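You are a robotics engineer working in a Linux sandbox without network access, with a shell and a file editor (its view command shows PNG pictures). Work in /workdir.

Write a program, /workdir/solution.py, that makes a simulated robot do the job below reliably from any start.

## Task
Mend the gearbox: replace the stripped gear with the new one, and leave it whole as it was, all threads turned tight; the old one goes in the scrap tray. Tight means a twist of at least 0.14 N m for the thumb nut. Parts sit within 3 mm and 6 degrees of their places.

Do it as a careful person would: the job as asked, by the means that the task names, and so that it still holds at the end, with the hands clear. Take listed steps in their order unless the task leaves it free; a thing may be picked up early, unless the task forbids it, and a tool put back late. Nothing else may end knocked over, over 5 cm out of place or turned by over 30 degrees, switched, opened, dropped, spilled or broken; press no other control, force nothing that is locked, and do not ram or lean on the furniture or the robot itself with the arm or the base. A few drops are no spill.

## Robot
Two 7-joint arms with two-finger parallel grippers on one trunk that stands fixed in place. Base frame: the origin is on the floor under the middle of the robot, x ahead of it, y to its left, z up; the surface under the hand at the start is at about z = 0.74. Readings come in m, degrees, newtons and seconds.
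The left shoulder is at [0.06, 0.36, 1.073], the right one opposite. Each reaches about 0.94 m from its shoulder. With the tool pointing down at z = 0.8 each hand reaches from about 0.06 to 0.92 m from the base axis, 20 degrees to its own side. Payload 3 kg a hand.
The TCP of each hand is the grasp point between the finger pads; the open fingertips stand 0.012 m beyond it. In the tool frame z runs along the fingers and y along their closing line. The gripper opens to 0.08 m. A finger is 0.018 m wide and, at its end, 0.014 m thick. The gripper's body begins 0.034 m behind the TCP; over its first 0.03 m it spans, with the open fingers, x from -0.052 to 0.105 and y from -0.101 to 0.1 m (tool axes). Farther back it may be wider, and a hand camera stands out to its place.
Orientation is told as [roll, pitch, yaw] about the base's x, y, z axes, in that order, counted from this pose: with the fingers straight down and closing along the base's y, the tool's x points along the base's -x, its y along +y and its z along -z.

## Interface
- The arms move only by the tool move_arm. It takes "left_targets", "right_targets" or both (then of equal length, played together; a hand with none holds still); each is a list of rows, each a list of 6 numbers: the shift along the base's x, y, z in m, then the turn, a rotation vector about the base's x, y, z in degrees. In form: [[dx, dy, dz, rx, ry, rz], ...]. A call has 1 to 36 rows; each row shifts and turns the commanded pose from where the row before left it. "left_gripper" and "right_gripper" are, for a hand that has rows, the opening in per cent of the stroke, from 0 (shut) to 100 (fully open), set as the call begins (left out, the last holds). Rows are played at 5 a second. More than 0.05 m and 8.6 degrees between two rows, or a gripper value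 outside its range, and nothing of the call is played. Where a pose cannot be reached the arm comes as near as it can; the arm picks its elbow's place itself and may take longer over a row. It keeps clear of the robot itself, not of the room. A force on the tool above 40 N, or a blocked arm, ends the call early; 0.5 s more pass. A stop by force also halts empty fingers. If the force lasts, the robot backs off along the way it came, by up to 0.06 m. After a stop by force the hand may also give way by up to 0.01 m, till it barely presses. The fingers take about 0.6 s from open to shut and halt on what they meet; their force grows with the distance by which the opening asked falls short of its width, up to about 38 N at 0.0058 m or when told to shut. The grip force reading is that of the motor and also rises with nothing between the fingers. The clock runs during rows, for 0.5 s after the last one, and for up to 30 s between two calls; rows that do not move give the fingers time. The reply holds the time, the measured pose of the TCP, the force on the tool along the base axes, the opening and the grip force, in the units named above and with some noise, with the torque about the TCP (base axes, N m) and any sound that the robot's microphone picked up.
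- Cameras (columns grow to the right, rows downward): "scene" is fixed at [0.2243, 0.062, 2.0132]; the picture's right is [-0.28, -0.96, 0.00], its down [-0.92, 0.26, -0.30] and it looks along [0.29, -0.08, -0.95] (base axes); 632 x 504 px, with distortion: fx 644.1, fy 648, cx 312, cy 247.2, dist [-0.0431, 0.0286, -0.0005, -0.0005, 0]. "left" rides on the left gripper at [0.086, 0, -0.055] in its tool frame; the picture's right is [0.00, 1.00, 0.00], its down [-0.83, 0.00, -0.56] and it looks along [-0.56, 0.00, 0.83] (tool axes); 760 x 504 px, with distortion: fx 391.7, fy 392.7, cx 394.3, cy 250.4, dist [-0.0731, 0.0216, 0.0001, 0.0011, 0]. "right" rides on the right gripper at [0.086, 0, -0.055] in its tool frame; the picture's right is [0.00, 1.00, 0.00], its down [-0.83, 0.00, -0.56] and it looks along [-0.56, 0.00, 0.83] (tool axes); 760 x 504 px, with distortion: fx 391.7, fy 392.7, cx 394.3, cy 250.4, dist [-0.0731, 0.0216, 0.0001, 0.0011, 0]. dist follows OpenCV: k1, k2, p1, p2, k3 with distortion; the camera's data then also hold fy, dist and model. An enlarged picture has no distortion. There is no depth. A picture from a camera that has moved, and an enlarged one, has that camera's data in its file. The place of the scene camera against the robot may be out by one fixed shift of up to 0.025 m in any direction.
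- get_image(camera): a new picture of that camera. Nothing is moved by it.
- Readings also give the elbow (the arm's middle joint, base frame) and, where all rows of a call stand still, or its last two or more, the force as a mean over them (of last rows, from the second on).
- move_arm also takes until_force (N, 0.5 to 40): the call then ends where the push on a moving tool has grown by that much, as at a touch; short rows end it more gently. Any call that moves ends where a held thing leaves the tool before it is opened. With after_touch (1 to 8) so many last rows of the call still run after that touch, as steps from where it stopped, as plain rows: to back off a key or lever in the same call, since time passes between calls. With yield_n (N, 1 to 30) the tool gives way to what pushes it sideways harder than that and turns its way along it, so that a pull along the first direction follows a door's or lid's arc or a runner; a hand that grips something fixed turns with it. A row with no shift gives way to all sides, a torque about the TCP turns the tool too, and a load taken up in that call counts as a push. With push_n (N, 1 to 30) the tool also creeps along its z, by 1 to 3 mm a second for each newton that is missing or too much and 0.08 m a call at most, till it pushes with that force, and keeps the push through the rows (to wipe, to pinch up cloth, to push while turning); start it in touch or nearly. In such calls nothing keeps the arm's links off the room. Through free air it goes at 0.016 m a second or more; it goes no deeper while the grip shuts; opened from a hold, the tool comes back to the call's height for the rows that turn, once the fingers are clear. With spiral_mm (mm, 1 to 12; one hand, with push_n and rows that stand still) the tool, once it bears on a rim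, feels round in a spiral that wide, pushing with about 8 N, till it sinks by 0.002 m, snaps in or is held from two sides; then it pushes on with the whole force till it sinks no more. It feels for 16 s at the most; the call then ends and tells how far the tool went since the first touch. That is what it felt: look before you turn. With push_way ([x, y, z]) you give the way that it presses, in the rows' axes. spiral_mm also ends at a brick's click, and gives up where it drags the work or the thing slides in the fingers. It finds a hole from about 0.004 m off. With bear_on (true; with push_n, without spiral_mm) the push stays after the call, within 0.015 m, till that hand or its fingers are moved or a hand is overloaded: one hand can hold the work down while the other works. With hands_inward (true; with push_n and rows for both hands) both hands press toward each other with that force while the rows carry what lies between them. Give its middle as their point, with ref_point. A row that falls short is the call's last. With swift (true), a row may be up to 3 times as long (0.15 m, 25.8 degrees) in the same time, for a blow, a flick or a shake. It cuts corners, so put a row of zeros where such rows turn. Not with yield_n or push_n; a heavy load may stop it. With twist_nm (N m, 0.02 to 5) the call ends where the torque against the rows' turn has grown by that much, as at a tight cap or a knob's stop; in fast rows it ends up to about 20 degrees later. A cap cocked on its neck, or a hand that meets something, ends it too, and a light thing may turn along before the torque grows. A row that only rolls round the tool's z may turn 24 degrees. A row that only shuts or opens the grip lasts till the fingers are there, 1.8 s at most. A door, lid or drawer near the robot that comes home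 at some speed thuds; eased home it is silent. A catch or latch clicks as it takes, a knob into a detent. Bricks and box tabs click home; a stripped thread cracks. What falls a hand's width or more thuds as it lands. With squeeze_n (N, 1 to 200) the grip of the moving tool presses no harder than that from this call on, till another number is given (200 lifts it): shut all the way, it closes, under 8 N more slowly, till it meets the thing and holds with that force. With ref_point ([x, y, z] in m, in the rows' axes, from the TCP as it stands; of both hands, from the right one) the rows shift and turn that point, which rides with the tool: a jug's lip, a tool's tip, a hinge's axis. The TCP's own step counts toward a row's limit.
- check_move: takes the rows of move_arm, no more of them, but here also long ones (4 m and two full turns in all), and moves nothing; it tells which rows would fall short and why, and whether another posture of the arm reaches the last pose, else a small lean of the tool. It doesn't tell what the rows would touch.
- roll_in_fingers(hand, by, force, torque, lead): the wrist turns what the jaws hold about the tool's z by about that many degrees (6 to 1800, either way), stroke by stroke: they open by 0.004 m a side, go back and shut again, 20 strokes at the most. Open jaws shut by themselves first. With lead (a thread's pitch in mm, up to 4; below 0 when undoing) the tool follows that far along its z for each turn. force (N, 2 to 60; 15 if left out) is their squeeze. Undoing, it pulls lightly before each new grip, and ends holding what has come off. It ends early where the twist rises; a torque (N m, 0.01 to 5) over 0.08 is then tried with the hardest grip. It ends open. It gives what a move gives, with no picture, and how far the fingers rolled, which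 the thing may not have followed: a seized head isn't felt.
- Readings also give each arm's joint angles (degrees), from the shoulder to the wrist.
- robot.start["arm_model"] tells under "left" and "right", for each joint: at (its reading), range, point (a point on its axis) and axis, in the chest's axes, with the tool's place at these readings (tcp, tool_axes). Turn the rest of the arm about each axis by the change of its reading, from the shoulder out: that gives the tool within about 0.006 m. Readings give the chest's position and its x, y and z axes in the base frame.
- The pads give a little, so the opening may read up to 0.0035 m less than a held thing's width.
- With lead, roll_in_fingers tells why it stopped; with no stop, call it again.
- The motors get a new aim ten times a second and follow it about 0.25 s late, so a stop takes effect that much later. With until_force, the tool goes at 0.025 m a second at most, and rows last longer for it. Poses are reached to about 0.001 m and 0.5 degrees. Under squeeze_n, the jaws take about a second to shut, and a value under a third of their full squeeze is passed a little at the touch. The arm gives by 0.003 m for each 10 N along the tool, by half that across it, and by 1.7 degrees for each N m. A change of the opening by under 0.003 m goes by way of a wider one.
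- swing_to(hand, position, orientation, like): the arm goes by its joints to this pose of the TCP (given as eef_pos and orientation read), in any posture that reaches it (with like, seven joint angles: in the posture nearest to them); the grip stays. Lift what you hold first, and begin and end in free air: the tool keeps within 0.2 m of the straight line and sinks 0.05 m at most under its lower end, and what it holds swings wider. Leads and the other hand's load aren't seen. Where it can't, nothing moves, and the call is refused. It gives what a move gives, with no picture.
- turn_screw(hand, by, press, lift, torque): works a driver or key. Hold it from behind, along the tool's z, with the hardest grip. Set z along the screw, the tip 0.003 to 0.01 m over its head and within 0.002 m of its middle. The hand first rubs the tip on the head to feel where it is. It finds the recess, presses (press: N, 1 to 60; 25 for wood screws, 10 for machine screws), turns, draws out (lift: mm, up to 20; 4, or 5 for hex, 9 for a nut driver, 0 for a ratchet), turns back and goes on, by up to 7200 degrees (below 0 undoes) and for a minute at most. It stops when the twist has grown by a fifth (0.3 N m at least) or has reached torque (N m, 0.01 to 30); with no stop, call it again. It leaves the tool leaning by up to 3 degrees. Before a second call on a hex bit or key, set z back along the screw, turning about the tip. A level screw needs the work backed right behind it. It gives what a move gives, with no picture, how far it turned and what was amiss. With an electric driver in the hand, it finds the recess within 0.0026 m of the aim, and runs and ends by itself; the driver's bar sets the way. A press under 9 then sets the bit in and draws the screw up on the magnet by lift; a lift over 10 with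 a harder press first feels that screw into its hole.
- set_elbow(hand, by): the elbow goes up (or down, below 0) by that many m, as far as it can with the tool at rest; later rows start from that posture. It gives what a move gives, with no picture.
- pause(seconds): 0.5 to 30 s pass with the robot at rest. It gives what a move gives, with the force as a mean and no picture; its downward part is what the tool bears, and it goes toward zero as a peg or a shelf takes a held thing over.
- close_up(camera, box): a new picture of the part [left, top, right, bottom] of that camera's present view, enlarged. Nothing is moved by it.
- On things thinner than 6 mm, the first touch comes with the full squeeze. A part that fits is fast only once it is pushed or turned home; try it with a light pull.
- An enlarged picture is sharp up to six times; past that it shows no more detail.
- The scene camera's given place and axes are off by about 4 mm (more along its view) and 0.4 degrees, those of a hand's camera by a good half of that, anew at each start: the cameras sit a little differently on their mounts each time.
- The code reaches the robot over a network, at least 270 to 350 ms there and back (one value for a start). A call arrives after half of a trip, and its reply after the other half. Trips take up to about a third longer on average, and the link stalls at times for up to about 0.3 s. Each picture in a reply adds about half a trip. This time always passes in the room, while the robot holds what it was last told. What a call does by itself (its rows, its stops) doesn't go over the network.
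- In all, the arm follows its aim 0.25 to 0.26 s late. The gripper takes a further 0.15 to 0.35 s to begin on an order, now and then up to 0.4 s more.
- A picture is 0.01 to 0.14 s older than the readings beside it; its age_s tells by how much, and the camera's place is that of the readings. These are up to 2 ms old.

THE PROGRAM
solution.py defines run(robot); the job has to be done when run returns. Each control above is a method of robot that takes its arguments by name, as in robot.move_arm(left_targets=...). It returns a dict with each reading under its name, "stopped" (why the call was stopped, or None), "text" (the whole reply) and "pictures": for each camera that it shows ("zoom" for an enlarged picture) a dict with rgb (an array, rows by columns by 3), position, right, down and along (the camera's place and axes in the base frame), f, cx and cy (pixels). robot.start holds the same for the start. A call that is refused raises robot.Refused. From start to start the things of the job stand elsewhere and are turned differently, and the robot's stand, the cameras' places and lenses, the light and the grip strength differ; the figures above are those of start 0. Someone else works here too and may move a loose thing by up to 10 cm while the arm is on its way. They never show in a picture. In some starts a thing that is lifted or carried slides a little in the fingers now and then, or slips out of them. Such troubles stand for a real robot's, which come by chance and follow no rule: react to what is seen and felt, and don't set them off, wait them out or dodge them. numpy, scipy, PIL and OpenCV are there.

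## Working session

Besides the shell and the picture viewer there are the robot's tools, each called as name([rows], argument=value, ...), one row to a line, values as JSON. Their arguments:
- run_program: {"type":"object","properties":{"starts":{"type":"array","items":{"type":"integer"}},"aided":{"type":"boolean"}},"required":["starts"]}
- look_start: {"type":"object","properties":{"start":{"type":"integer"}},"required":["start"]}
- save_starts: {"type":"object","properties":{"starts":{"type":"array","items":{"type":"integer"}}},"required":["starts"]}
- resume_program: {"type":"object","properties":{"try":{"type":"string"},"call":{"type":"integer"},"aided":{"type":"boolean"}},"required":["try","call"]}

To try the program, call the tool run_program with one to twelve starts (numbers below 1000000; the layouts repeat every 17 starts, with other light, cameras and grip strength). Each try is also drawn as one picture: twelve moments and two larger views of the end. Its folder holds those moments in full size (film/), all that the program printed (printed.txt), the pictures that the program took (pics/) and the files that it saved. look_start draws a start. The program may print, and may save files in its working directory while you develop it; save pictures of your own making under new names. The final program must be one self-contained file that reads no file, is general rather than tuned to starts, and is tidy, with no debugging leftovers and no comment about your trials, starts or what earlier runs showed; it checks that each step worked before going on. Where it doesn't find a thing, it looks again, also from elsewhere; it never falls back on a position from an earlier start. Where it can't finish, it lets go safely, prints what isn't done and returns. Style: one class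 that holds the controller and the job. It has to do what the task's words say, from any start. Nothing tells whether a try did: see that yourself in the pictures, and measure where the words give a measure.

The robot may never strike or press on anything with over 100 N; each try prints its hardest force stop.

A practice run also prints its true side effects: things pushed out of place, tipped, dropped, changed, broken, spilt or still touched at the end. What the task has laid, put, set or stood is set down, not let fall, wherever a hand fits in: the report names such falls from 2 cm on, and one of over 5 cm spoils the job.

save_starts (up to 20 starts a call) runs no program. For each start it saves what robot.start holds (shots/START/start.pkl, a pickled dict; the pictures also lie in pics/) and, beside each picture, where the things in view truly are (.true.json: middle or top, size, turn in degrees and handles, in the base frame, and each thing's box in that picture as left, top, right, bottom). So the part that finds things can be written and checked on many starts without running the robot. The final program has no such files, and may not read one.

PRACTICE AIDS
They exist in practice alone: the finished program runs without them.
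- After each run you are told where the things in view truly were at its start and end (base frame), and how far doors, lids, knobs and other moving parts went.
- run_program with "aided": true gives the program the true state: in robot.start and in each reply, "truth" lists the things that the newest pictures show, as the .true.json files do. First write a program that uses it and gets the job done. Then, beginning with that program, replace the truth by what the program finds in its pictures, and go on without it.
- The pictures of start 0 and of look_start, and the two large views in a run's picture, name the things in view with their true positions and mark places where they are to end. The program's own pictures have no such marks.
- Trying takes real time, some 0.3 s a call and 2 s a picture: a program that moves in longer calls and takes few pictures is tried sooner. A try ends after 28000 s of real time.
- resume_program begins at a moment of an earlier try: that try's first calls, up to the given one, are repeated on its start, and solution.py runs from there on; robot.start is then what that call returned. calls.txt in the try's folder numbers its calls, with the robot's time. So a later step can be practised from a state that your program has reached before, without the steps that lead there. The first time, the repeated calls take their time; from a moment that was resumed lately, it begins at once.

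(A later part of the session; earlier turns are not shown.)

```bash
cd /workdir; ls; ls dev; ls runs | tail -20; wc -l src/*.py; cat build.py
```

```text
build.py
dev
pics
runs
shots
solution.py
src
start0
drop.py
e.py
ed.py
f.py
hand.py
hooks.py
lib.py
mont.py
ortho.py
seed.py
src_v1
src_v2
t1.py
t10.py
t11.py
t12.py
t13.py
t14.py
t15.py
t2.py
t3.py
t4.py
t5.py
t6.py
t7.py
t8.py
t9.py
v.py
017_start1
017_start10
017_start11
017_start12
017_start13
017_start14
017_start15
017_start16
017_start4
017_start7
017_start8
018_start0
019_start15
019_start3
020_start0
020_start11
020_start2
020_start3
020_start5
020_start7
  195 src/a_head.py
  490 src/b_vision.py
  967 src/c_job.py
 1652 total
import sys,glob,re
s=''.join(open(f).read() for f in sorted(glob.glob('/workdir/src/*.py')))
if 'final' in sys.argv: s=''.join(l for l in s.splitlines(True) if '#DEV' not in l)
else: s+=open('/workdir/dev/hooks.py').read()+''.join(open(f).read() for f in sys.argv[1:])
compile(s,'solution.py','exec'); open('/workdir/solution.py','w').write(s); print(len(s.splitlines()),'lines')
```

```bash
cd /workdir; cat src/a_head.py
```

```text
"""Replace the stripped gear of the gearbox and build the gearbox up again.

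The gearbox frame has u along the bridge (toward the horn), v across it (away
from the robot) and z up from the table top.  A part's frame has its origin in
the middle of its underside.  Poses are 4 x 4 matrices; lengths are in metres.
"""
from itertools import product
from types import SimpleNamespace as Record

import cv2
import numpy as np
from scipy.ndimage import gaussian_filter1d, maximum_filter1d
from scipy.optimize import least_squares
from scipy.spatial.transform import Rotation

MM = 0.001
UP = np.array([0.0, 0.0, 1.0])

# The robot.
HANDS = ('left', 'right')
TOOL_DOWN = np.diag([-1.0, 1.0, -1.0])
CAMERA_AT = np.array([0.086, 0.0, -0.055])
FINGERTIP = 12 * MM
STROKE = 80 * MM
ARM_LENGTH, WRIST_ABOVE, WRIST_BEHIND = 0.718, 0.207, 0.088
SPIN_LIMIT = 144.0
PITCHES, ROLLS = (-28, -14, 0, 15, 30, 45), (-28, -14, 0, 14, 28)
PLAY = 14 * MM

# The bench and the gearbox.
TABLE_ABOUT = 0.74
TRAVEL_HEIGHT, CARRY_HEIGHT = 0.14, 0.04
POST, SHAFT = 91.9 * MM, 32.9 * MM
TRAY_SIZE, TRAY_RIM, TRAY_FLOOR = (0.108, 0.084), 22 * MM, 4 * MM
HORN_DOTS, HORN_DOT_RING = 12, 12.7 * MM
THREAD_PITCH, THREAD_LENGTH = 0.8 * MM, 5 * MM
TIGHT_ENOUGH, TIGHT_AIM = 0.18, 0.22
FOUND, BARRED, MOST_STEPS = 0.4, 1e4, 16
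MAP_CELL, MAP_CORNER, MAP_SIZE = 5 * MM, np.array([-0.55, -0.40]), (141, 221)


def shape(colour, drums=(), bores=(), block=None, grip=(0, 0), press=(0, 0), reversible=False):
    """A thing's form from sizes in mm.

    Drums are (radius, foot, top, kind of edge), bores are (u, radius, z), and a block is (half length, half width,
    height).  A part is gripped at grip (height of the TCP, width) and pressed home at press (height, opening).
    The slack is how far it can slide and still be held, and the middle is that of its widest piece.
    """
    drums = [(r * MM, z0 * MM, z1 * MM, kind) for r, z0, z1, kind in drums]
    block = None if block is None else np.array(block) * MM
    radius, foot, top = max(drums)[:3] if drums else (block[1], 0.0, block[2])
    height = drums[-1][2] if drums else top
    return Record(colour=colour, drums=drums, bores=np.array(bores).reshape(-1, 3) * MM, block=block,
                  grip=grip[0] * MM, width=grip[1] * MM, press=np.array(press) * MM, radius=radius, height=height,
                  middle=UP * (foot + top) / 2, slack=height - grip[0] * MM + FINGERTIP, reversible=reversible)


DISC, PINION = (23.1, 0, 8, 'toothed'), (7.9, 8, 18, 'faint')
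HORN = shape('yellow', [(16.4, 0, 13, 'sharp')], [(0, 5.2, 0)], grip=(14, 33.3), press=(13, 2))
NUT = shape('yellow', [(7, 0, 2.5, 'sharp'), (10.5, 2.5, 11.6, 'sharp')], [(0, 2.7, 0), (0, 2.7, 11.6)],
            grip=(15.5, 20.6), press=(11.6, 2))
BRIDGE = shape('red', block=(104, 15, 12), grip=(14, 29.8), press=(12, 8), reversible=True,
               bores=[(-91.9, 2.8, 12), (-32.9, 2.8, 12), (0, 2.8, 12), (32.9, 9.5, 12), (91.9, 2.8, 12)])
OUTPUT_GEAR = shape('black', [DISC, (8.5, 8, 26, 'sharp'), (5, 26, 36, 'sharp')], grip=(23, 16.7), press=(36, 2))
BLUE_GEAR = shape('blue', [DISC, PINION, (5.5, 18, 21, 'faint')], [(0, 2.8, 0), (0, 2.8, 21)],
                  grip=(22.2, 16.5), press=(19.5, 11))
SLEEVE = shape('grey', [(6, 0, 12.4, 'sharp')], [(0, 3.2, 0), (0, 3.2, 12.4)],
               grip=(14, 11.6), press=(12.4, 9), reversible=True)
OLD_GEAR = shape('brown', [DISC, PINION], [(0, 2.8, 0), (0, 2.8, 18)], grip=(22.2, 16.5))
NEW_GEAR = shape('white', [DISC, PINION], [(0, 2.8, 0), (0, 2.8, 18)], grip=(22.2, 16.5), press=(18, 11))

# What stays on the gearbox, and the pieces of the tray: form, u and v (mm).
FIXTURES = [(shape(None, block=(105, 34, 29)), 0, 0), (shape(None, block=(129, 12, 5)), 0, 0),
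            (shape('yellow', block=(11, 5, 23)), -78, -36), (shape('yellow', [(10, 29, 41, 'toothed')]), -65, 0),
            *[(shape(None, [(7, 29, 64, 'sharp'), (2.5, 64, 85, 'sharp')]), u, 0) for u in (-91.9, 91.9)],
            *[(shape('yellow', [(6, 29, top, 'sharp')]), u, 0) for u, top in ((-32.9, 32), (0, 42), (32.9, 52))],
            *[(shape(None, [(2.5, 29, 72, 'sharp')]), u, 0) for u in (-32.9, 0, 32.9)]]
TRAY_PIECES = [(shape('green', block=(54, 42, 4)), 0, 0),
               *[(shape('green', block=(54, 2.5, 22)), 0, v) for v in (-41, 41)],
               *[(shape('green', block=(2.5, 42, 22)), u, 0) for u in (-53, 53)]]

# Name, form, place along u, height of the seat and of the pin's tip (mm), in the order of taking apart.
PARTS = (('horn', HORN, SHAFT, 79, 88),
         ('right nut', NUT, POST, 76, 84.5),
         ('left nut', NUT, -POST, 76, 84.5),
         ('bridge', BRIDGE, 0.0, 64, 88),
         ('output gear', OUTPUT_GEAR, SHAFT, 52, 72),
         ('blue gear', BLUE_GEAR, 0.0, 42, 72),
         ('sleeve', SLEEVE, -SHAFT, 50, 72),
         ('stripped gear', OLD_GEAR, -SHAFT, 32, 72),
         ('new gear', NEW_GEAR, -SHAFT, 32, 72))


# ---------------------------------------------------------------- geometry

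def turn(axis, degrees):
    return Rotation.from_euler(axis, degrees, degrees=True).as_matrix()


def frame(origin, axes=np.eye(3)):
    pose = np.eye(4)
    pose[:3, :3], pose[:3, 3] = axes, origin
    return pose


def carry(pose, points):
    return np.asarray(points) @ pose[:3, :3].T + pose[:3, 3]


def shifted(pose, by):
    return frame(pose[:3, 3] + by, pose[:3, :3])


def raised(pose, z):
    """The pose, moved up or down to the level z."""
    return shifted(pose, UP * (z - pose[2, 3]))


def heading(pose):
    """Turn of a frame about the vertical, in degrees, read from its y axis."""
    return np.degrees(np.arctan2(-pose[0, 1], pose[1, 1]))


def tool_pose(position, yaw, pitch=0.0, roll=0.0):
    """Fingers down but for a pitch about their closing line, which lifts the camera, and a roll of that line."""
    return frame(position, turn('ZXY', [yaw, roll, pitch]) @ TOOL_DOWN)


def tilt(pose):
    """The angle between a frame's z axis and the vertical, in degrees."""
    return np.degrees(np.arccos(np.clip(pose[2, 2], -1, 1)))


def swivel(way, onto):
    """The shortest turn from one direction onto another."""
    normal = np.cross(way, onto)
    sine = np.linalg.norm(normal) + 1e-12
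    return Rotation.from_rotvec(normal / sine * np.arctan2(sine, np.dot(way, onto))).as_matrix()


def backed(pose, by):
    """The tool pose, drawn back along the fingers."""
    return pose @ frame([0, 0, -by])


def righting(form, down):
    """The pitch and roll of the hand that bring a part nearest upright, and the tilt that is left.

    down is the part's own downward direction in the tool frame.
    """
    if form.reversible or form is OLD_GEAR:
        down = np.where(down[..., 2:] < -0.1, -down, down)
    needed = np.degrees([np.arctan2(-down[..., 0], down[..., 2]), np.arcsin(np.clip(-down[..., 1], -1, 1))])
    needed[0] *= np.abs(needed[1]) < 70
    pitch, roll = np.clip(needed[0], PITCHES[0], PITCHES[-1]), np.clip(needed[1], ROLLS[0], ROLLS[-1])
    return pitch, roll, np.hypot(needed[0] - pitch, needed[1] - roll)


def about_middle(form, middle, axes):
    """The pose of a form with these axes and its middle here."""
    return frame(middle - axes @ form.middle, axes)


def wrap(angle, period=360.0):
    return (angle + period / 2) % period - period / 2


def apart(first, second):
    """Level distance between two poses."""
    return np.hypot(*(first - second)[:2, 3])


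def ring(radius, z, angles):
    return np.stack([radius * np.cos(angles), radius * np.sin(angles), np.full(len(angles), z)], -1)


def lattice(xs, ys, step):
    """Level points that fill a rectangle."""
    lines = [np.linspace(*ends, int(round(abs(ends[1] - ends[0]) / step)) + 1) for ends in (xs, ys)]
    return np.stack(np.meshgrid(*lines, [0.0]), -1).reshape(-1, 3)


def grid_of_shifts(reach, step):
    ends = np.array([-1, 1]) * round(reach / step) * step
    return lattice(ends, ends, step)


def hull(form, margin=0.0):
    """Points on the form's outer edges, set out by a margin."""
    if form.block is not None:
        length, width, height = form.block + [margin, margin, 0]
        return np.vstack([lattice([-length, length], [-width, width], 0.007) + UP * z for z in (0, height)])
    angles = np.linspace(0, 2 * np.pi, 24, endpoint=False)
    return np.vstack([ring((radius + margin) * share, z, angles)
                      for radius, *levels, _ in form.drums for z in levels for share in (1, 0.65, 0.3)])
```

```bash
cd /workdir; cat src/b_vision.py
```

```text
# ---------------------------------------------------------------- pictures

def make_view(picture, mount=np.eye(4)):
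    """A picture in logarithmic colours, with its camera's pose corrected by the mount's error."""
    axes = Rotation.from_matrix(np.array([picture['right'], picture['down'], picture['along']]).T).as_matrix()
    given = frame(picture['position'], axes)
    image = np.log(picture['rgb'].astype(np.float32) + 10)
    dist = picture.get('dist')
    lens = np.array([[picture['f'], 0, picture['cx']], [0, picture.get('fy', picture['f']), picture['cy']], [0, 0, 1]])
    return Record(given=given, pose=given @ mount, lens=lens, dist=np.zeros(5) if dist is None else np.array(dist),
                  image=image, blurred={}, blind=np.zeros(image.shape[:2], bool))


def project(view, points, pose=None):
    pose = view.pose if pose is None else pose
    local = (np.asarray(points) - pose[:3, 3]) @ pose[:3, :3]
    depth = np.maximum(local[..., 2], 1e-3)
    x, y = np.clip(local[..., 0] / depth, -2, 2), np.clip(local[..., 1] / depth, -2, 2)
    k1, k2, p1, p2, k3 = view.dist
    rr = x * x + y * y
    gain = 1 + rr * (k1 + rr * (k2 + rr * k3))
    x, y = x * gain + 2 * p1 * x * y + p2 * (rr + 2 * x * x), y * gain + p1 * (rr + 2 * y * y) + 2 * p2 * x * y
    return np.stack([view.lens[0, 0] * x + view.lens[0, 2], view.lens[1, 1] * y + view.lens[1, 2]], -1)


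def cast(view, pixels, z):
    """Where the rays of these pixels meet the level z."""
    flat = cv2.undistortPoints(np.asarray(pixels, float).reshape(-1, 1, 2), view.lens, view.dist).reshape(-1, 2)
    rays = np.c_[flat, np.ones(len(flat))] @ view.pose[:3, :3].T
    eye = view.pose[:3, 3]
    return eye + rays * ((z - eye[2]) / np.minimum(rays[:, 2], -1e-3))[:, None]


def pixels_per_metre(view, point):
    return view.lens[0, 0] / max((point - view.pose[:3, 3]) @ view.pose[:3, 2], 0.03)


def smoothed(view, sigma):
    sigma = round(2 ** (round(2 * np.log2(max(sigma, 0.7))) / 2), 2)
    if sigma not in view.blurred:
        view.blurred[sigma] = cv2.GaussianBlur(view.image, (0, 0), sigma)
    return view.blurred[sigma], sigma


def sample(image, pixels):
    count = pixels.size // 2
    rows = np.zeros((-(-count // 1024) * 1024, 2), np.float32)
    rows[:count] = pixels.reshape(-1, 2)
    values = cv2.remap(image, rows.reshape(-1, 1024, 2), None, cv2.INTER_LINEAR, borderMode=cv2.BORDER_REPLICATE)
    return values.reshape(len(rows), -1)[:count].reshape(pixels.shape[:-1] + image.shape[2:])


def in_sight(view, pixels):
    height, width = view.blind.shape
    x, y = np.rint(pixels[..., 0]).astype(int), np.rint(pixels[..., 1]).astype(int)
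    inside = (x > 2) & (x < width - 3) & (y > 2) & (y < height - 3)
    return inside & ~view.blind[np.clip(y, 0, height - 1), np.clip(x, 0, width - 1)]


def table_colour(view):
    """The picture's usual near-grey colour, which is that of the table."""
    colours = view.image[::6, ::6][~view.blind[::6, ::6]]
    grey = np.ptp(colours, axis=1) < 0.3
    return np.median(colours[grey] if grey.mean() > 0.1 else colours, axis=0)


def likeness(view, colour):
    """For each pixel, from 0 to 1: how well its difference from the table's colour fits a colour's name."""
    step = smoothed(view, 0.7)[0] - table_colour(view)
    red, blue, light = step[..., 0] - step[..., 1], step[..., 2] - step[..., 1], step.mean(-1)
    tint = np.hypot(red, blue)
    margins = {'yellow': (-blue - 0.45, red - 0.02, 0.7 - red), 'red': (red - 0.6,),
               'blue': (blue - red - 0.45, blue - 0.1), 'green': (-red - 0.2, -blue - 0.15),
               'brown': (red - 0.15, -blue - 0.15), 'black': (-light - 0.25, 0.4 - tint),
               'white': (light, 0.35 - tint), 'grey': (0.35 - tint,)}[colour]
    return (np.clip(np.min(margins, axis=0) / 0.2 + 0.5, 0, 1) * ~view.blind).astype(np.float32)


# ---------------------------------------------------------------- outlines of parts

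def hidden(form, points, eye):
    """Which points the form hides from the eye, all in the form's frame."""
    ray = eye - points + 1e-9

    def passage(axis, low, high):
        ends = (np.array([[low], [high]]) - points[:, axis]) / ray[:, axis]
        return np.maximum(ends.min(0), 0.004), ends.max(0)

    if form.block is not None:
        length, width = form.block[:2] - 0.2 * MM
        spans = np.array([passage(0, -length, length), passage(1, -width, width), passage(2, 0, form.height)])
        return spans[:, 0].max(0) < spans[:, 1].min(0)
    covered = np.zeros(len(points), bool)
    nearest = -(points * ray)[:, :2].sum(1) / (ray * ray)[:, :2].sum(1)
    for radius, z0, z1, _ in form.drums:
        enter, leave = passage(2, z0, z1)
        at = points + ray * np.clip(nearest, enter, leave)[:, None]
        covered |= (enter < leave) & (np.hypot(at[:, 0], at[:, 1]) < radius - 0.2 * MM)
    return covered


def outline(view, form, pose, others=()):
    """The form's edges that the camera sees: points and tangents in the form's frame, and which are toothed.

    A faint edge counts only where it stands out against something else.  The others are (form, pose) in the way.
    """
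    eye = carry(np.linalg.inv(pose), view.pose[:3, 3])
    points, tangents, kinds = [], [], []

    def add(at, along, kind='sharp'):
        points.append(at)
        tangents.append(np.broadcast_to(along, at.shape))
        kinds.append(np.full(len(at), kind))

    def circle(radius, z, kind='sharp', u=0.0):
        angles = np.linspace(0, 2 * np.pi, int(np.clip(radius / MM * 4, 20, 48)), endpoint=False)
        add(ring(radius, z, angles) + [u, 0, 0], ring(1, 0, angles + np.pi / 2), kind)

    for radius, z0, z1, kind in form.drums:
        for z in (z0, z1):
            if not any(wider > radius and foot <= z <= top for wider, foot, top, _ in form.drums):
                circle(radius, z, kind)
        spread = np.arccos(min(radius / max(np.hypot(eye[0], eye[1]), 1e-6), 1.0))
        if kind != 'toothed' and spread > 0.5 and z1 - z0 > 4 * MM:
            for z in np.linspace(z0, z1, 6)[1:-1]:
                add(ring(radius, z, np.arctan2(eye[1], eye[0]) + np.array([-spread, spread])), UP, kind)
    for u, radius, z in form.bores:
        circle(radius, z, u=u)
    if form.block is not None:
        length, width, height = form.block
        for side in (-1, 1):
            for z in (0, height):
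                add(np.linspace([-length, side * width, z], [length, side * width, z], 34)[1:-1], [1.0, 0, 0])
                add(np.linspace([side * length, -width, z], [side * length, width, z], 14)[1:-1], [0, 1.0, 0])
    points, tangents, kinds = np.vstack(points), np.vstack(tangents), np.concatenate(kinds)
    keep = ~hidden(form, points, eye) & ~((kinds == 'faint') & hidden(form, points, 2 * points - eye))
    for other, at in others:
        inverse = np.linalg.inv(at)
        keep &= ~hidden(other, carry(inverse @ pose, points), carry(inverse, view.pose[:3, 3]))
    return points[keep], tangents[keep], kinds[keep] == 'toothed'


def across(view, points, tangents):
    """Pixels of edge points, and the unit normals of the edges in the picture."""
    pixels = project(view, points)
    along = project(view, points + tangents * 0.2 * MM) - pixels
    along /= np.maximum(np.linalg.norm(along, axis=-1, keepdims=True), 1e-9)
    return pixels, np.stack([along[:, 1], -along[:, 0]], -1)


def edge_steps(view, pixels, normals, toothed, scale, blur):
    """The colour step across the edge at each pixel (..., edge point, 2)."""
    steps = np.zeros(pixels.shape[:-1], np.float32)
    for group, width in ((~toothed, blur), (toothed, max(blur, 1.1 * MM))):
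        if group.any():
            image, sigma = smoothed(view, width * scale)
            at, off = pixels[..., group, :], normals[group] * sigma
            steps[..., group] = np.linalg.norm(sample(image, at + off) - sample(image, at - off), axis=-1)
    return steps


def match(view, form, pose, shifts, blur, others=(), contrast=0.15, teeth=1.0):
    """For each shift of the pose: how well the picture shows the form's edges there, from 0 to 1.

    An edge of this contrast counts half, and teeth is the weight of toothed edges.
    """
    points, tangents, toothed = outline(view, form, pose, others)
    if len(points) < 12:
        return np.zeros(len(shifts))
    points = carry(pose, points)
    _, normals = across(view, points, tangents @ pose[:3, :3].T)
    weights, scores = np.where(toothed, teeth, 1.0), []
    for first in range(0, len(shifts), 2000):
        pixels = project(view, points + shifts[first:first + 2000, None])
        steps = edge_steps(view, pixels, normals, toothed, pixels_per_metre(view, pose[:3, 3]), blur)
        seen = in_sight(view, pixels) * weights
        scores.append((seen * steps ** 2 / (steps ** 2 + contrast ** 2)).sum(1) / np.maximum(seen.sum(1), 0.6 * weights.sum()))
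    return np.concatenate(scores)


def nearest_edges(view, form, pose, nudged, reach, others):
    """A row for each point of the outline in sight.

    It holds the pixels to the nearest edge, that edge's weight, the pixels searched, and the pixels that the point
    goes toward the edge in each of the nudged poses.
    """
    points, tangents, toothed = outline(view, form, pose, others)
    pixels, normals = across(view, carry(pose, points), tangents @ pose[:3, :3].T)
    seen, scale = in_sight(view, pixels), pixels_per_metre(view, pose[:3, 3])
    if not seen.any():
        return np.zeros((0, 3 + len(nudged)))
    points, toothed, pixels, normals = points[seen], toothed[seen], pixels[seen], normals[seen]
    span = np.where(toothed, max(reach, 1.6 * MM), max(reach, 1.5 / scale)) * scale
    grid = np.linspace(-1, 1, 21)
    steps = edge_steps(view, pixels + grid[:, None, None] * (normals * span[:, None]), normals, toothed, scale, 0.25 * MM)
    peaks = (steps[1:-1] >= steps[:-2]) & (steps[1:-1] > steps[2:])
    merit = peaks * np.minimum(steps[1:-1], 0.4) * (1 - 0.6 * grid[1:-1, None] ** 2)
    best, index = merit.argmax(0) + 1, np.arange(len(points))
    before, top, after = steps[best - 1, index], steps[best, index], steps[best + 1, index]
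    offset = (grid[best] + 0.05 * np.clip((after - before) / (2 * top - before - after + 1e-9), -1, 1)) * span
    weight = (merit.max(0) > 0) * top ** 2 / (top ** 2 + 0.1 ** 2)
    return np.column_stack([offset, weight, span,
                            *[((project(view, carry(other, points)) - pixels) * normals).sum(1) for other in nudged]])


def fit(views, form, pose, spread, start, others=()):
    """Fit the outline to the pictures' edges, first within start of it.

    The form's middle is expected to shift, and its axes to turn (degrees), by the six values of spread or less.
    Returns the fitted pose and, for each point of its outline, how well it lies on an edge, from 0 to 1.
    """
    def moved(x):
        turned = Rotation.from_rotvec((x * spread)[3:], degrees=True).as_matrix() @ pose[:3, :3]
        return about_middle(form, carry(pose, form.middle) + (x * spread)[:3], turned)

    x = np.zeros(6)
    for reach in np.geomspace(start, 0.7 * MM, 5):
        nudged = [moved(x + nudge) for nudge in 0.01 * np.eye(6)]
        rows = np.vstack([nearest_edges(view, form, moved(x), nudged, reach, others) for view in views])
        if len(rows) < 12:
            return pose, np.zeros(1)
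        (offset, weight, span), slope, change = rows[:, :3].T, rows[:, 3:] * 100, np.zeros(6)
        for _ in range(4):
            miss = (offset - slope @ change) / (0.4 * span)
            trust = weight / (1 + miss ** 2) ** 2 / (0.8 * span) ** 2
            change = np.linalg.solve(slope.T @ (slope * trust[:, None]) + np.eye(6), slope.T @ (trust * offset) - x)
        x = x + change
    return moved(x), weight * (np.abs(offset - slope @ change) < 0.55 * span)


def settle(view, form, pose, reach):
    """The level shift within reach that fits best; returns the pose and the share of its outline on edges."""
    shifts = grid_of_shifts(reach, 0.75 * MM)
    pose = shifted(pose, shifts[match(view, form, pose, shifts, 0.5 * MM).argmax()])
    yaw, start = (0.0, 1.2 * MM) if form.block is None else (3.0, 3 * MM)
    pose, support = fit([view], form, pose, np.array([3 * MM, 3 * MM, 0, 0, 0, yaw]), start)
    return pose, support.mean()


def horn_dots(view, pose):
    """Centre the horn on its ring of dark dots; returns its pose, turned so that x meets a dot, and their contrast."""
    angles = np.linspace(0, 2 * np.pi, 10 * HORN_DOTS, endpoint=False)
    light = smoothed(view, 0.4 * MM * pixels_per_metre(view, pose[:3, 3]))[0][..., 1].copy()
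    wave = np.exp(1j * HORN_DOTS * angles)
    for reach, step in ((2.0 * MM, 0.4 * MM), (0.4 * MM, 0.08 * MM)):
        shifts = grid_of_shifts(reach, step)
        beat = -sample(light, project(view, carry(pose, ring(HORN_DOT_RING, HORN.height, angles)) + shifts[:, None])) @ wave
        best = np.abs(beat).argmax()
        pose = shifted(pose, shifts[best])
    phase = np.degrees(np.angle(beat[best])) / HORN_DOTS
    return pose @ frame([0, 0, 0], turn('z', phase)), 2 * np.abs(beat[best]) / len(angles)


# ---------------------------------------------------------------- finding things

def find_gearbox(view, table):
    """The gearbox frame, from two nuts and a horn in a row on a red bar; None if the picture has no such row."""
    _, _, stats, centres = cv2.connectedComponentsWithStats((likeness(view, 'yellow') > 0.5).astype(np.uint8))
    spots = cast(view, centres[1:], table + 0.085) if len(centres) > 1 else np.zeros((0, 3))
    sizes = np.array([2 * np.sqrt(area / np.pi) / pixels_per_metre(view, spot) for spot, area in zip(spots, stats[1:, 4])])
    spots = spots[(sizes > 0.012) & (sizes < 0.06)]
    red, best, best_merit = likeness(view, 'red'), None, 0.35
    for first in spots:
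        for last in spots:
            length = np.linalg.norm(last - first)
            if abs(length - 2 * POST) > 0.02:
                continue
            along = (last - first) / length
            box = frame([*(first + last)[:2] / 2, table], turn('z', np.degrees(np.arctan2(along[1], along[0]))))
            miss = np.linalg.norm(spots - carry(box, [SHAFT, 0, 0.085]), axis=1).min()
            bar = carry(box, np.linspace([-0.075, 0, 0.076], [0.005, 0, 0.076], 20))
            merit = sample(red, project(view, bar)).mean() - miss / 0.03 - abs(length - 2 * POST) / 0.06
            if merit > best_merit:
                best, best_merit = box, merit
    return best


def patches(view, colour, z):
    """Each patch of a colour, laid on the level z: the frame of the rectangle round it, its length and its width."""
    mask = cv2.morphologyEx((likeness(view, colour) > 0.5).astype(np.uint8), cv2.MORPH_CLOSE, np.ones((5, 5), np.uint8))
    for contour in cv2.findContours(mask, cv2.RETR_EXTERNAL, cv2.CHAIN_APPROX_NONE)[0]:
        if cv2.contourArea(contour) > 60:
            middle, (length, width), angle = cv2.minAreaRect(cast(view, contour, z)[:, :2].astype(np.float32))
            yield frame([*middle, z], turn('z', angle + 90 * (width > length))), max(length, width), min(length, width)


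def find_tray(view, table):
    """The frame of the scrap tray, on the table; None unless the picture shows all of it."""
    for pose, length, width in patches(view, 'green', table + TRAY_RIM / 2):
        ray = pose[:3, 3] - view.pose[:3, 3]
        walls = TRAY_RIM * np.abs(ray @ pose[:3, :2]) / -ray[2]
        rim = carry(pose, lattice(np.array([-0.48, 0.48]) * length, np.array([-0.48, 0.48]) * width, 0.01))
        if np.abs([length, width] - walls - TRAY_SIZE).max() < 0.012 and in_sight(view, project(view, rim)).mean() > 0.97:
            return raised(pose, table)
    return None


def face(form):
    """Points on the form's upper faces, where it shows its colour."""
    if form.block is not None:
        return lattice([-0.085, 0.085], [-0.011, 0.011], 0.022) + UP * form.height
    return ring(0.7 * form.radius, max(form.drums)[2], np.arange(12) * np.pi / 6)


def find_part(view, form, near, reach, allowed=None):
    """The best fit of an upright part on the level of the pose near, within reach of it and where allowed(places).

    Returns its pose and its merit, from 0 to 1.
    """
    colours, guesses = likeness(view, form.colour), [near]
    if form.block is not None:
        guesses = [frame(near[:3, 3], turn('z', half) @ pose[:3, :3]) for half in (0, 180)
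                   for pose, length, width in patches(view, form.colour, near[2, 3] + form.height)
                   if length > 0.1 and width > 0.015 and apart(pose, near) < reach + 0.06]
    best, best_merit = near, 0.0
    for guess in guesses:
        shifts = grid_of_shifts(reach, 2 * MM)
        shifts = shifts[allowed(guess[:3, 3] + shifts)] if allowed else shifts
        if not len(shifts):
            continue
        pixels = project(view, carry(guess, face(form)) + shifts[:, None])
        colour = (sample(colours, pixels) * in_sight(view, pixels)).mean(1)
        shifts, colour = shifts[colour > 0.55], colour[colour > 0.55]
        score = colour * match(view, form, guess, shifts, 0.8 * MM) if len(shifts) else np.zeros(1)
        for _ in range(4):
            index = score.argmax()
            if score[index] < 0.12:
                break
            pose, share = settle(view, form, shifted(guess, shifts[index]), 2.5 * MM)
            if share * colour[index] > best_merit:
                best, best_merit = pose, share * colour[index]
            score[np.linalg.norm(shifts - shifts[index], axis=1) < 8 * MM] = 0
    return best, best_merit


def show_colour(view, form, others):
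    """For each pixel: how well it could show the form, and neither the bare table nor a known thing of its colour."""
    colours = likeness(view, form.colour) * ~cv2.erode(bare_table(view).astype(np.uint8), np.ones((3, 3))).astype(bool)
    unknown = np.ones(colours.shape, np.uint8)
    for other, at in others:
        if other.colour == form.colour:
            cv2.fillConvexPoly(unknown, cv2.convexHull(project(view, carry(at, hull(other, 1 * MM))).astype(np.int32)), 0)
    return colours * unknown


def blobs(views, colours, form, places):
    """For each place: how much the pictures show a patch of the form's colour and size there."""
    total, count = np.zeros(len(places)), np.zeros(len(places))
    for view, colour in zip(views, colours):
        size = form.radius * pixels_per_metre(view, places.mean(0))
        patch = cv2.GaussianBlur(colour, (0, 0), 0.45 * size) - 0.9 * cv2.GaussianBlur(colour, (0, 0), 1.4 * size)
        pixels = project(view, places)
        total += sample(patch, pixels) * in_sight(view, pixels)
        count += in_sight(view, pixels)
    return total / np.maximum(count, 1.5)


def attitudes(form, way):
    """Axes for every way that a round part can lie, or for a bar that points this way, with its top not down."""
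    if form.block is not None:
        yaw, rise = np.degrees([np.arctan2(way[1], way[0]), np.arcsin(way[2])])
        return [turn('ZYX', [yaw + half, -rise * (-1 if half else 1) + pitch, roll])
                for half in (0, 180) for pitch in (-4, 0, 4) for roll in range(-90, 91, 15)]
    return [turn('ZY', [yaw, slope]) for slope in range(0, 91 if form.reversible else 181, 15)
            for yaw in np.linspace(0, 360, int(24 * np.sin(np.radians(slope))) + 1, endpoint=False)]


def fit_freely(views, form, middle, axes, others):
    """The best fits of a form with its middle near this place, from the likeliest of these axes."""
    shifts = grid_of_shifts(6 * MM, 1.5 * MM)
    poses = [about_middle(form, middle, each) for each in axes]
    scores = [sum(match(view, form, pose, shifts @ view.pose[:3, :3].T, 1.0 * MM).max() for view in views) for pose in poses]
    shifts = (shifts + np.linspace(-6, 6, 9)[:, None, None] * MM * UP).reshape(-1, 3)
    for index in np.argsort(scores)[::-1][:6]:
        for pose in (poses[index], about_middle(form, middle, axes[index] @ turn('x', 180))):
            if pose[2, 2] < -0.1 and form.reversible:
                continue
            for steps in ([np.linspace(-0.03, 0.03, 31)[:, None] * pose[:3, 0]] if form is BRIDGE else []) + [shifts]:
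                pose = shifted(pose, steps[sum(match(view, form, pose, steps, 0.8 * MM, others) for view in views).argmax()])
            yield fit(views, form, pose, np.array([4 * MM] * 3 + [10.0] * 3), 2.5 * MM, others)


def find_fallen(views, form, places, others, could_lie):
    """The best fit of a part, however it lies, with its middle near one of the places; its pose and its merit."""
    colours = [show_colour(view, form, others) for view in views]
    scores, best, best_merit, most = blobs(views, colours, form, places), None, 0.0, 0.0
    least = max(0.5 * scores.max(), 0.08)
    for _ in range(1 if form is BRIDGE else 4):
        middle, way = places[scores.argmax()], None
        if scores.max() < least:
            break
        if form is BRIDGE:
            bar = places[(scores > 0.7 * scores.max()) & (np.linalg.norm(places - middle, axis=1) < 0.2)]
            middle, way = bar.mean(0), np.linalg.svd(bar - bar.mean(0), full_matrices=False)[2][0]
        scores[np.linalg.norm(places - middle, axis=1) < 1.2 * form.radius + 4 * MM] = 0
        near = [(other, at) for other, at in others if np.linalg.norm(carry(at, hull(other)) - middle, axis=1).min() < 0.06]
        for pose, support in fit_freely(views, form, middle, attitudes(form, way), others if form is BRIDGE else near):
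            core = carry(pose, form.middle + 0.7 * (hull(form) - form.middle))
            colour = np.sort([sample(colour, project(view, core)).mean() for view, colour in zip(views, colours)])[-2:].mean()
            evidence = colour * (support - 0.4).sum()
            dev_fit(form, middle, pose, support, colour, could_lie(pose))  #DEV
            if evidence > most and could_lie(pose):
                best, best_merit, most = pose, colour * support.mean(), evidence
    return best, best_merit


def slide_in_hand(view, form, pose):
    """How far below this pose the held part hangs."""
    drops = np.arange(-4 * MM, form.slack, 0.25 * MM)
    shifts = (lattice([-0.7 * MM, 0.7 * MM], [-0.7 * MM, 0.7 * MM], 0.7 * MM) - drops[:, None, None] * UP).reshape(-1, 3)
    scores = match(view, form, pose, shifts, 0.3 * MM, contrast=0.4, teeth=0.2)
    return drops[scores.reshape(len(drops), -1).mean(1).argmax()]


def bare_table(view):
    """The pixels that show nothing but the table top."""
    image = smoothed(view, 1.4)[0]
    step = image - table_colour(view)
    slope = np.sqrt(sum(cv2.Sobel(image, -1, *way, scale=1 / 8) ** 2 for way in ((1, 0), (0, 1))).sum(-1))
    plain = (np.ptp(step, axis=-1) < 0.16) & ~view.blind
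    plain &= slope < max(0.018, 3.5 * np.median(slope[plain])) if plain.any() else False
    plain = cv2.erode(plain.astype(np.uint8), np.ones((5, 5), np.uint8))
    count, labels, stats, _ = cv2.connectedComponentsWithStats(plain, connectivity=4)
    bare = np.zeros(plain.shape, np.uint8)
    for label in range(1, count):
        area = labels == label if stats[label, cv2.CC_STAT_AREA] > 0.04 * plain.size else None
        if area is not None and abs(np.median(step[area])) < 0.3:
            bare[area] = 1
    return cv2.dilate(cv2.morphologyEx(bare, cv2.MORPH_CLOSE, np.ones((3, 3), np.uint8)), np.ones((7, 7), np.uint8)) > 0


def finger_mask(view, tcp, width):
    """The pixels that the fingers cover at this opening."""
    mask = np.zeros(view.blind.shape, np.uint8)
    pad = [(x, y, z) for x in (0.0, 0.010) for y in (0.0, 0.016) for z in (-0.012, 0.013)]
    shank = [(x, y, z) for x in (-0.012, 0.012) for y, z in ((0.006, 0.012), (0.016, 0.012), (0.008, -0.034), (0.034, -0.034))]
    for side in (-1, 1):
        for corners in (pad, shank):
            pixels = project(view, carry(tcp, (np.array(corners) + [0, width / 2, 0]) * [1, side, 1]))
            cv2.fillConvexPoly(mask, cv2.convexHull(pixels.astype(np.int32)), 1)
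    return mask > 0


def landmarks(view, box):
    """The tops of the horn and the nuts that the picture shows near their seats.

    Each is (view, point in the gearbox frame, pixel, pixels per metre, the horn's turn or None).
    """
    for _, form, u, seat, _ in PARTS[:3]:
        pose = box @ frame([u, 0, seat * MM])
        if not in_sight(view, project(view, carry(pose, ring(form.radius, form.height, np.arange(8))))).all():
            continue
        pose, merit = find_part(view, form, pose, 14 * MM)
        pose, contrast = horn_dots(view, pose) if form is HORN else (pose, 1.0)
        if merit > FOUND and contrast > 0.1:
            yield (view, [u, 0, seat * MM + form.height], project(view, carry(pose, UP * form.height)),
                   pixels_per_metre(view, pose[:3, 3]), heading(pose) if form is HORN else None)


def adjust(marks, box):
    """The camera's error on its mount and the gearbox frame that best explain the landmarks, and each one's miss."""
    spread = np.array([2 * MM, 2 * MM, 4 * MM, 0.005, 0.005, 0.005, 0.02, 0.02, 0.01, 3.0])

    def unpack(x):
        x = x * spread
        return (frame(x[:3], Rotation.from_rotvec(x[3:6]).as_matrix()),
                frame(box[:3, 3] + x[6:9], turn('z', x[9]) @ box[:3, :3]))

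    def misses(x):
        mount, moved = unpack(x)
        return np.array([project(view, carry(moved, point), view.given @ mount) - pixel for view, point, pixel, _, _ in marks])

    scales = np.array([mark[3] for mark in marks])[:, None]
    x = least_squares(lambda x: np.r_[(misses(x) / np.hypot(0.3, 0.1 * MM * scales)).ravel(), x],
                      np.zeros(len(spread)), loss='soft_l1', f_scale=2).x
    return (*unpack(x), np.linalg.norm(misses(x) / scales, axis=1))


def hand_surface(opening):
    """Points on the hand in the tool frame, with a small margin: fingers, body, what it carries, and wrist."""
    def sheet(xs, ys, z):
        return (lattice(xs, ys, 6.0) + UP * z) * MM

    half = opening / 2 / MM
    side = np.vstack([sheet([-9, 9], [half, half + 14], 12), sheet([-10, 10], [half, half + 16], 0),
                      sheet([-11, 11], [half + 16, half + 30], -18), sheet([-21, 21], [0, 103], -34),
                      *[sheet([x, x], [0, 104], z) for x, z in ((-26, -55), (26, -55), (-33, -85), (33, -85))],
                      sheet([-55, -28], [0, 19], -43), sheet([72, 100], [0, 19], -48), sheet([112, 112], [0, 19], -66)])
    angles = np.linspace(0, 2 * np.pi, 24, endpoint=False)
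    return np.vstack([side, side * [1, -1, 1], ring(0.05, -0.108, angles), ring(0.06, -0.17, angles), ring(0.06, -0.24, angles)])
```

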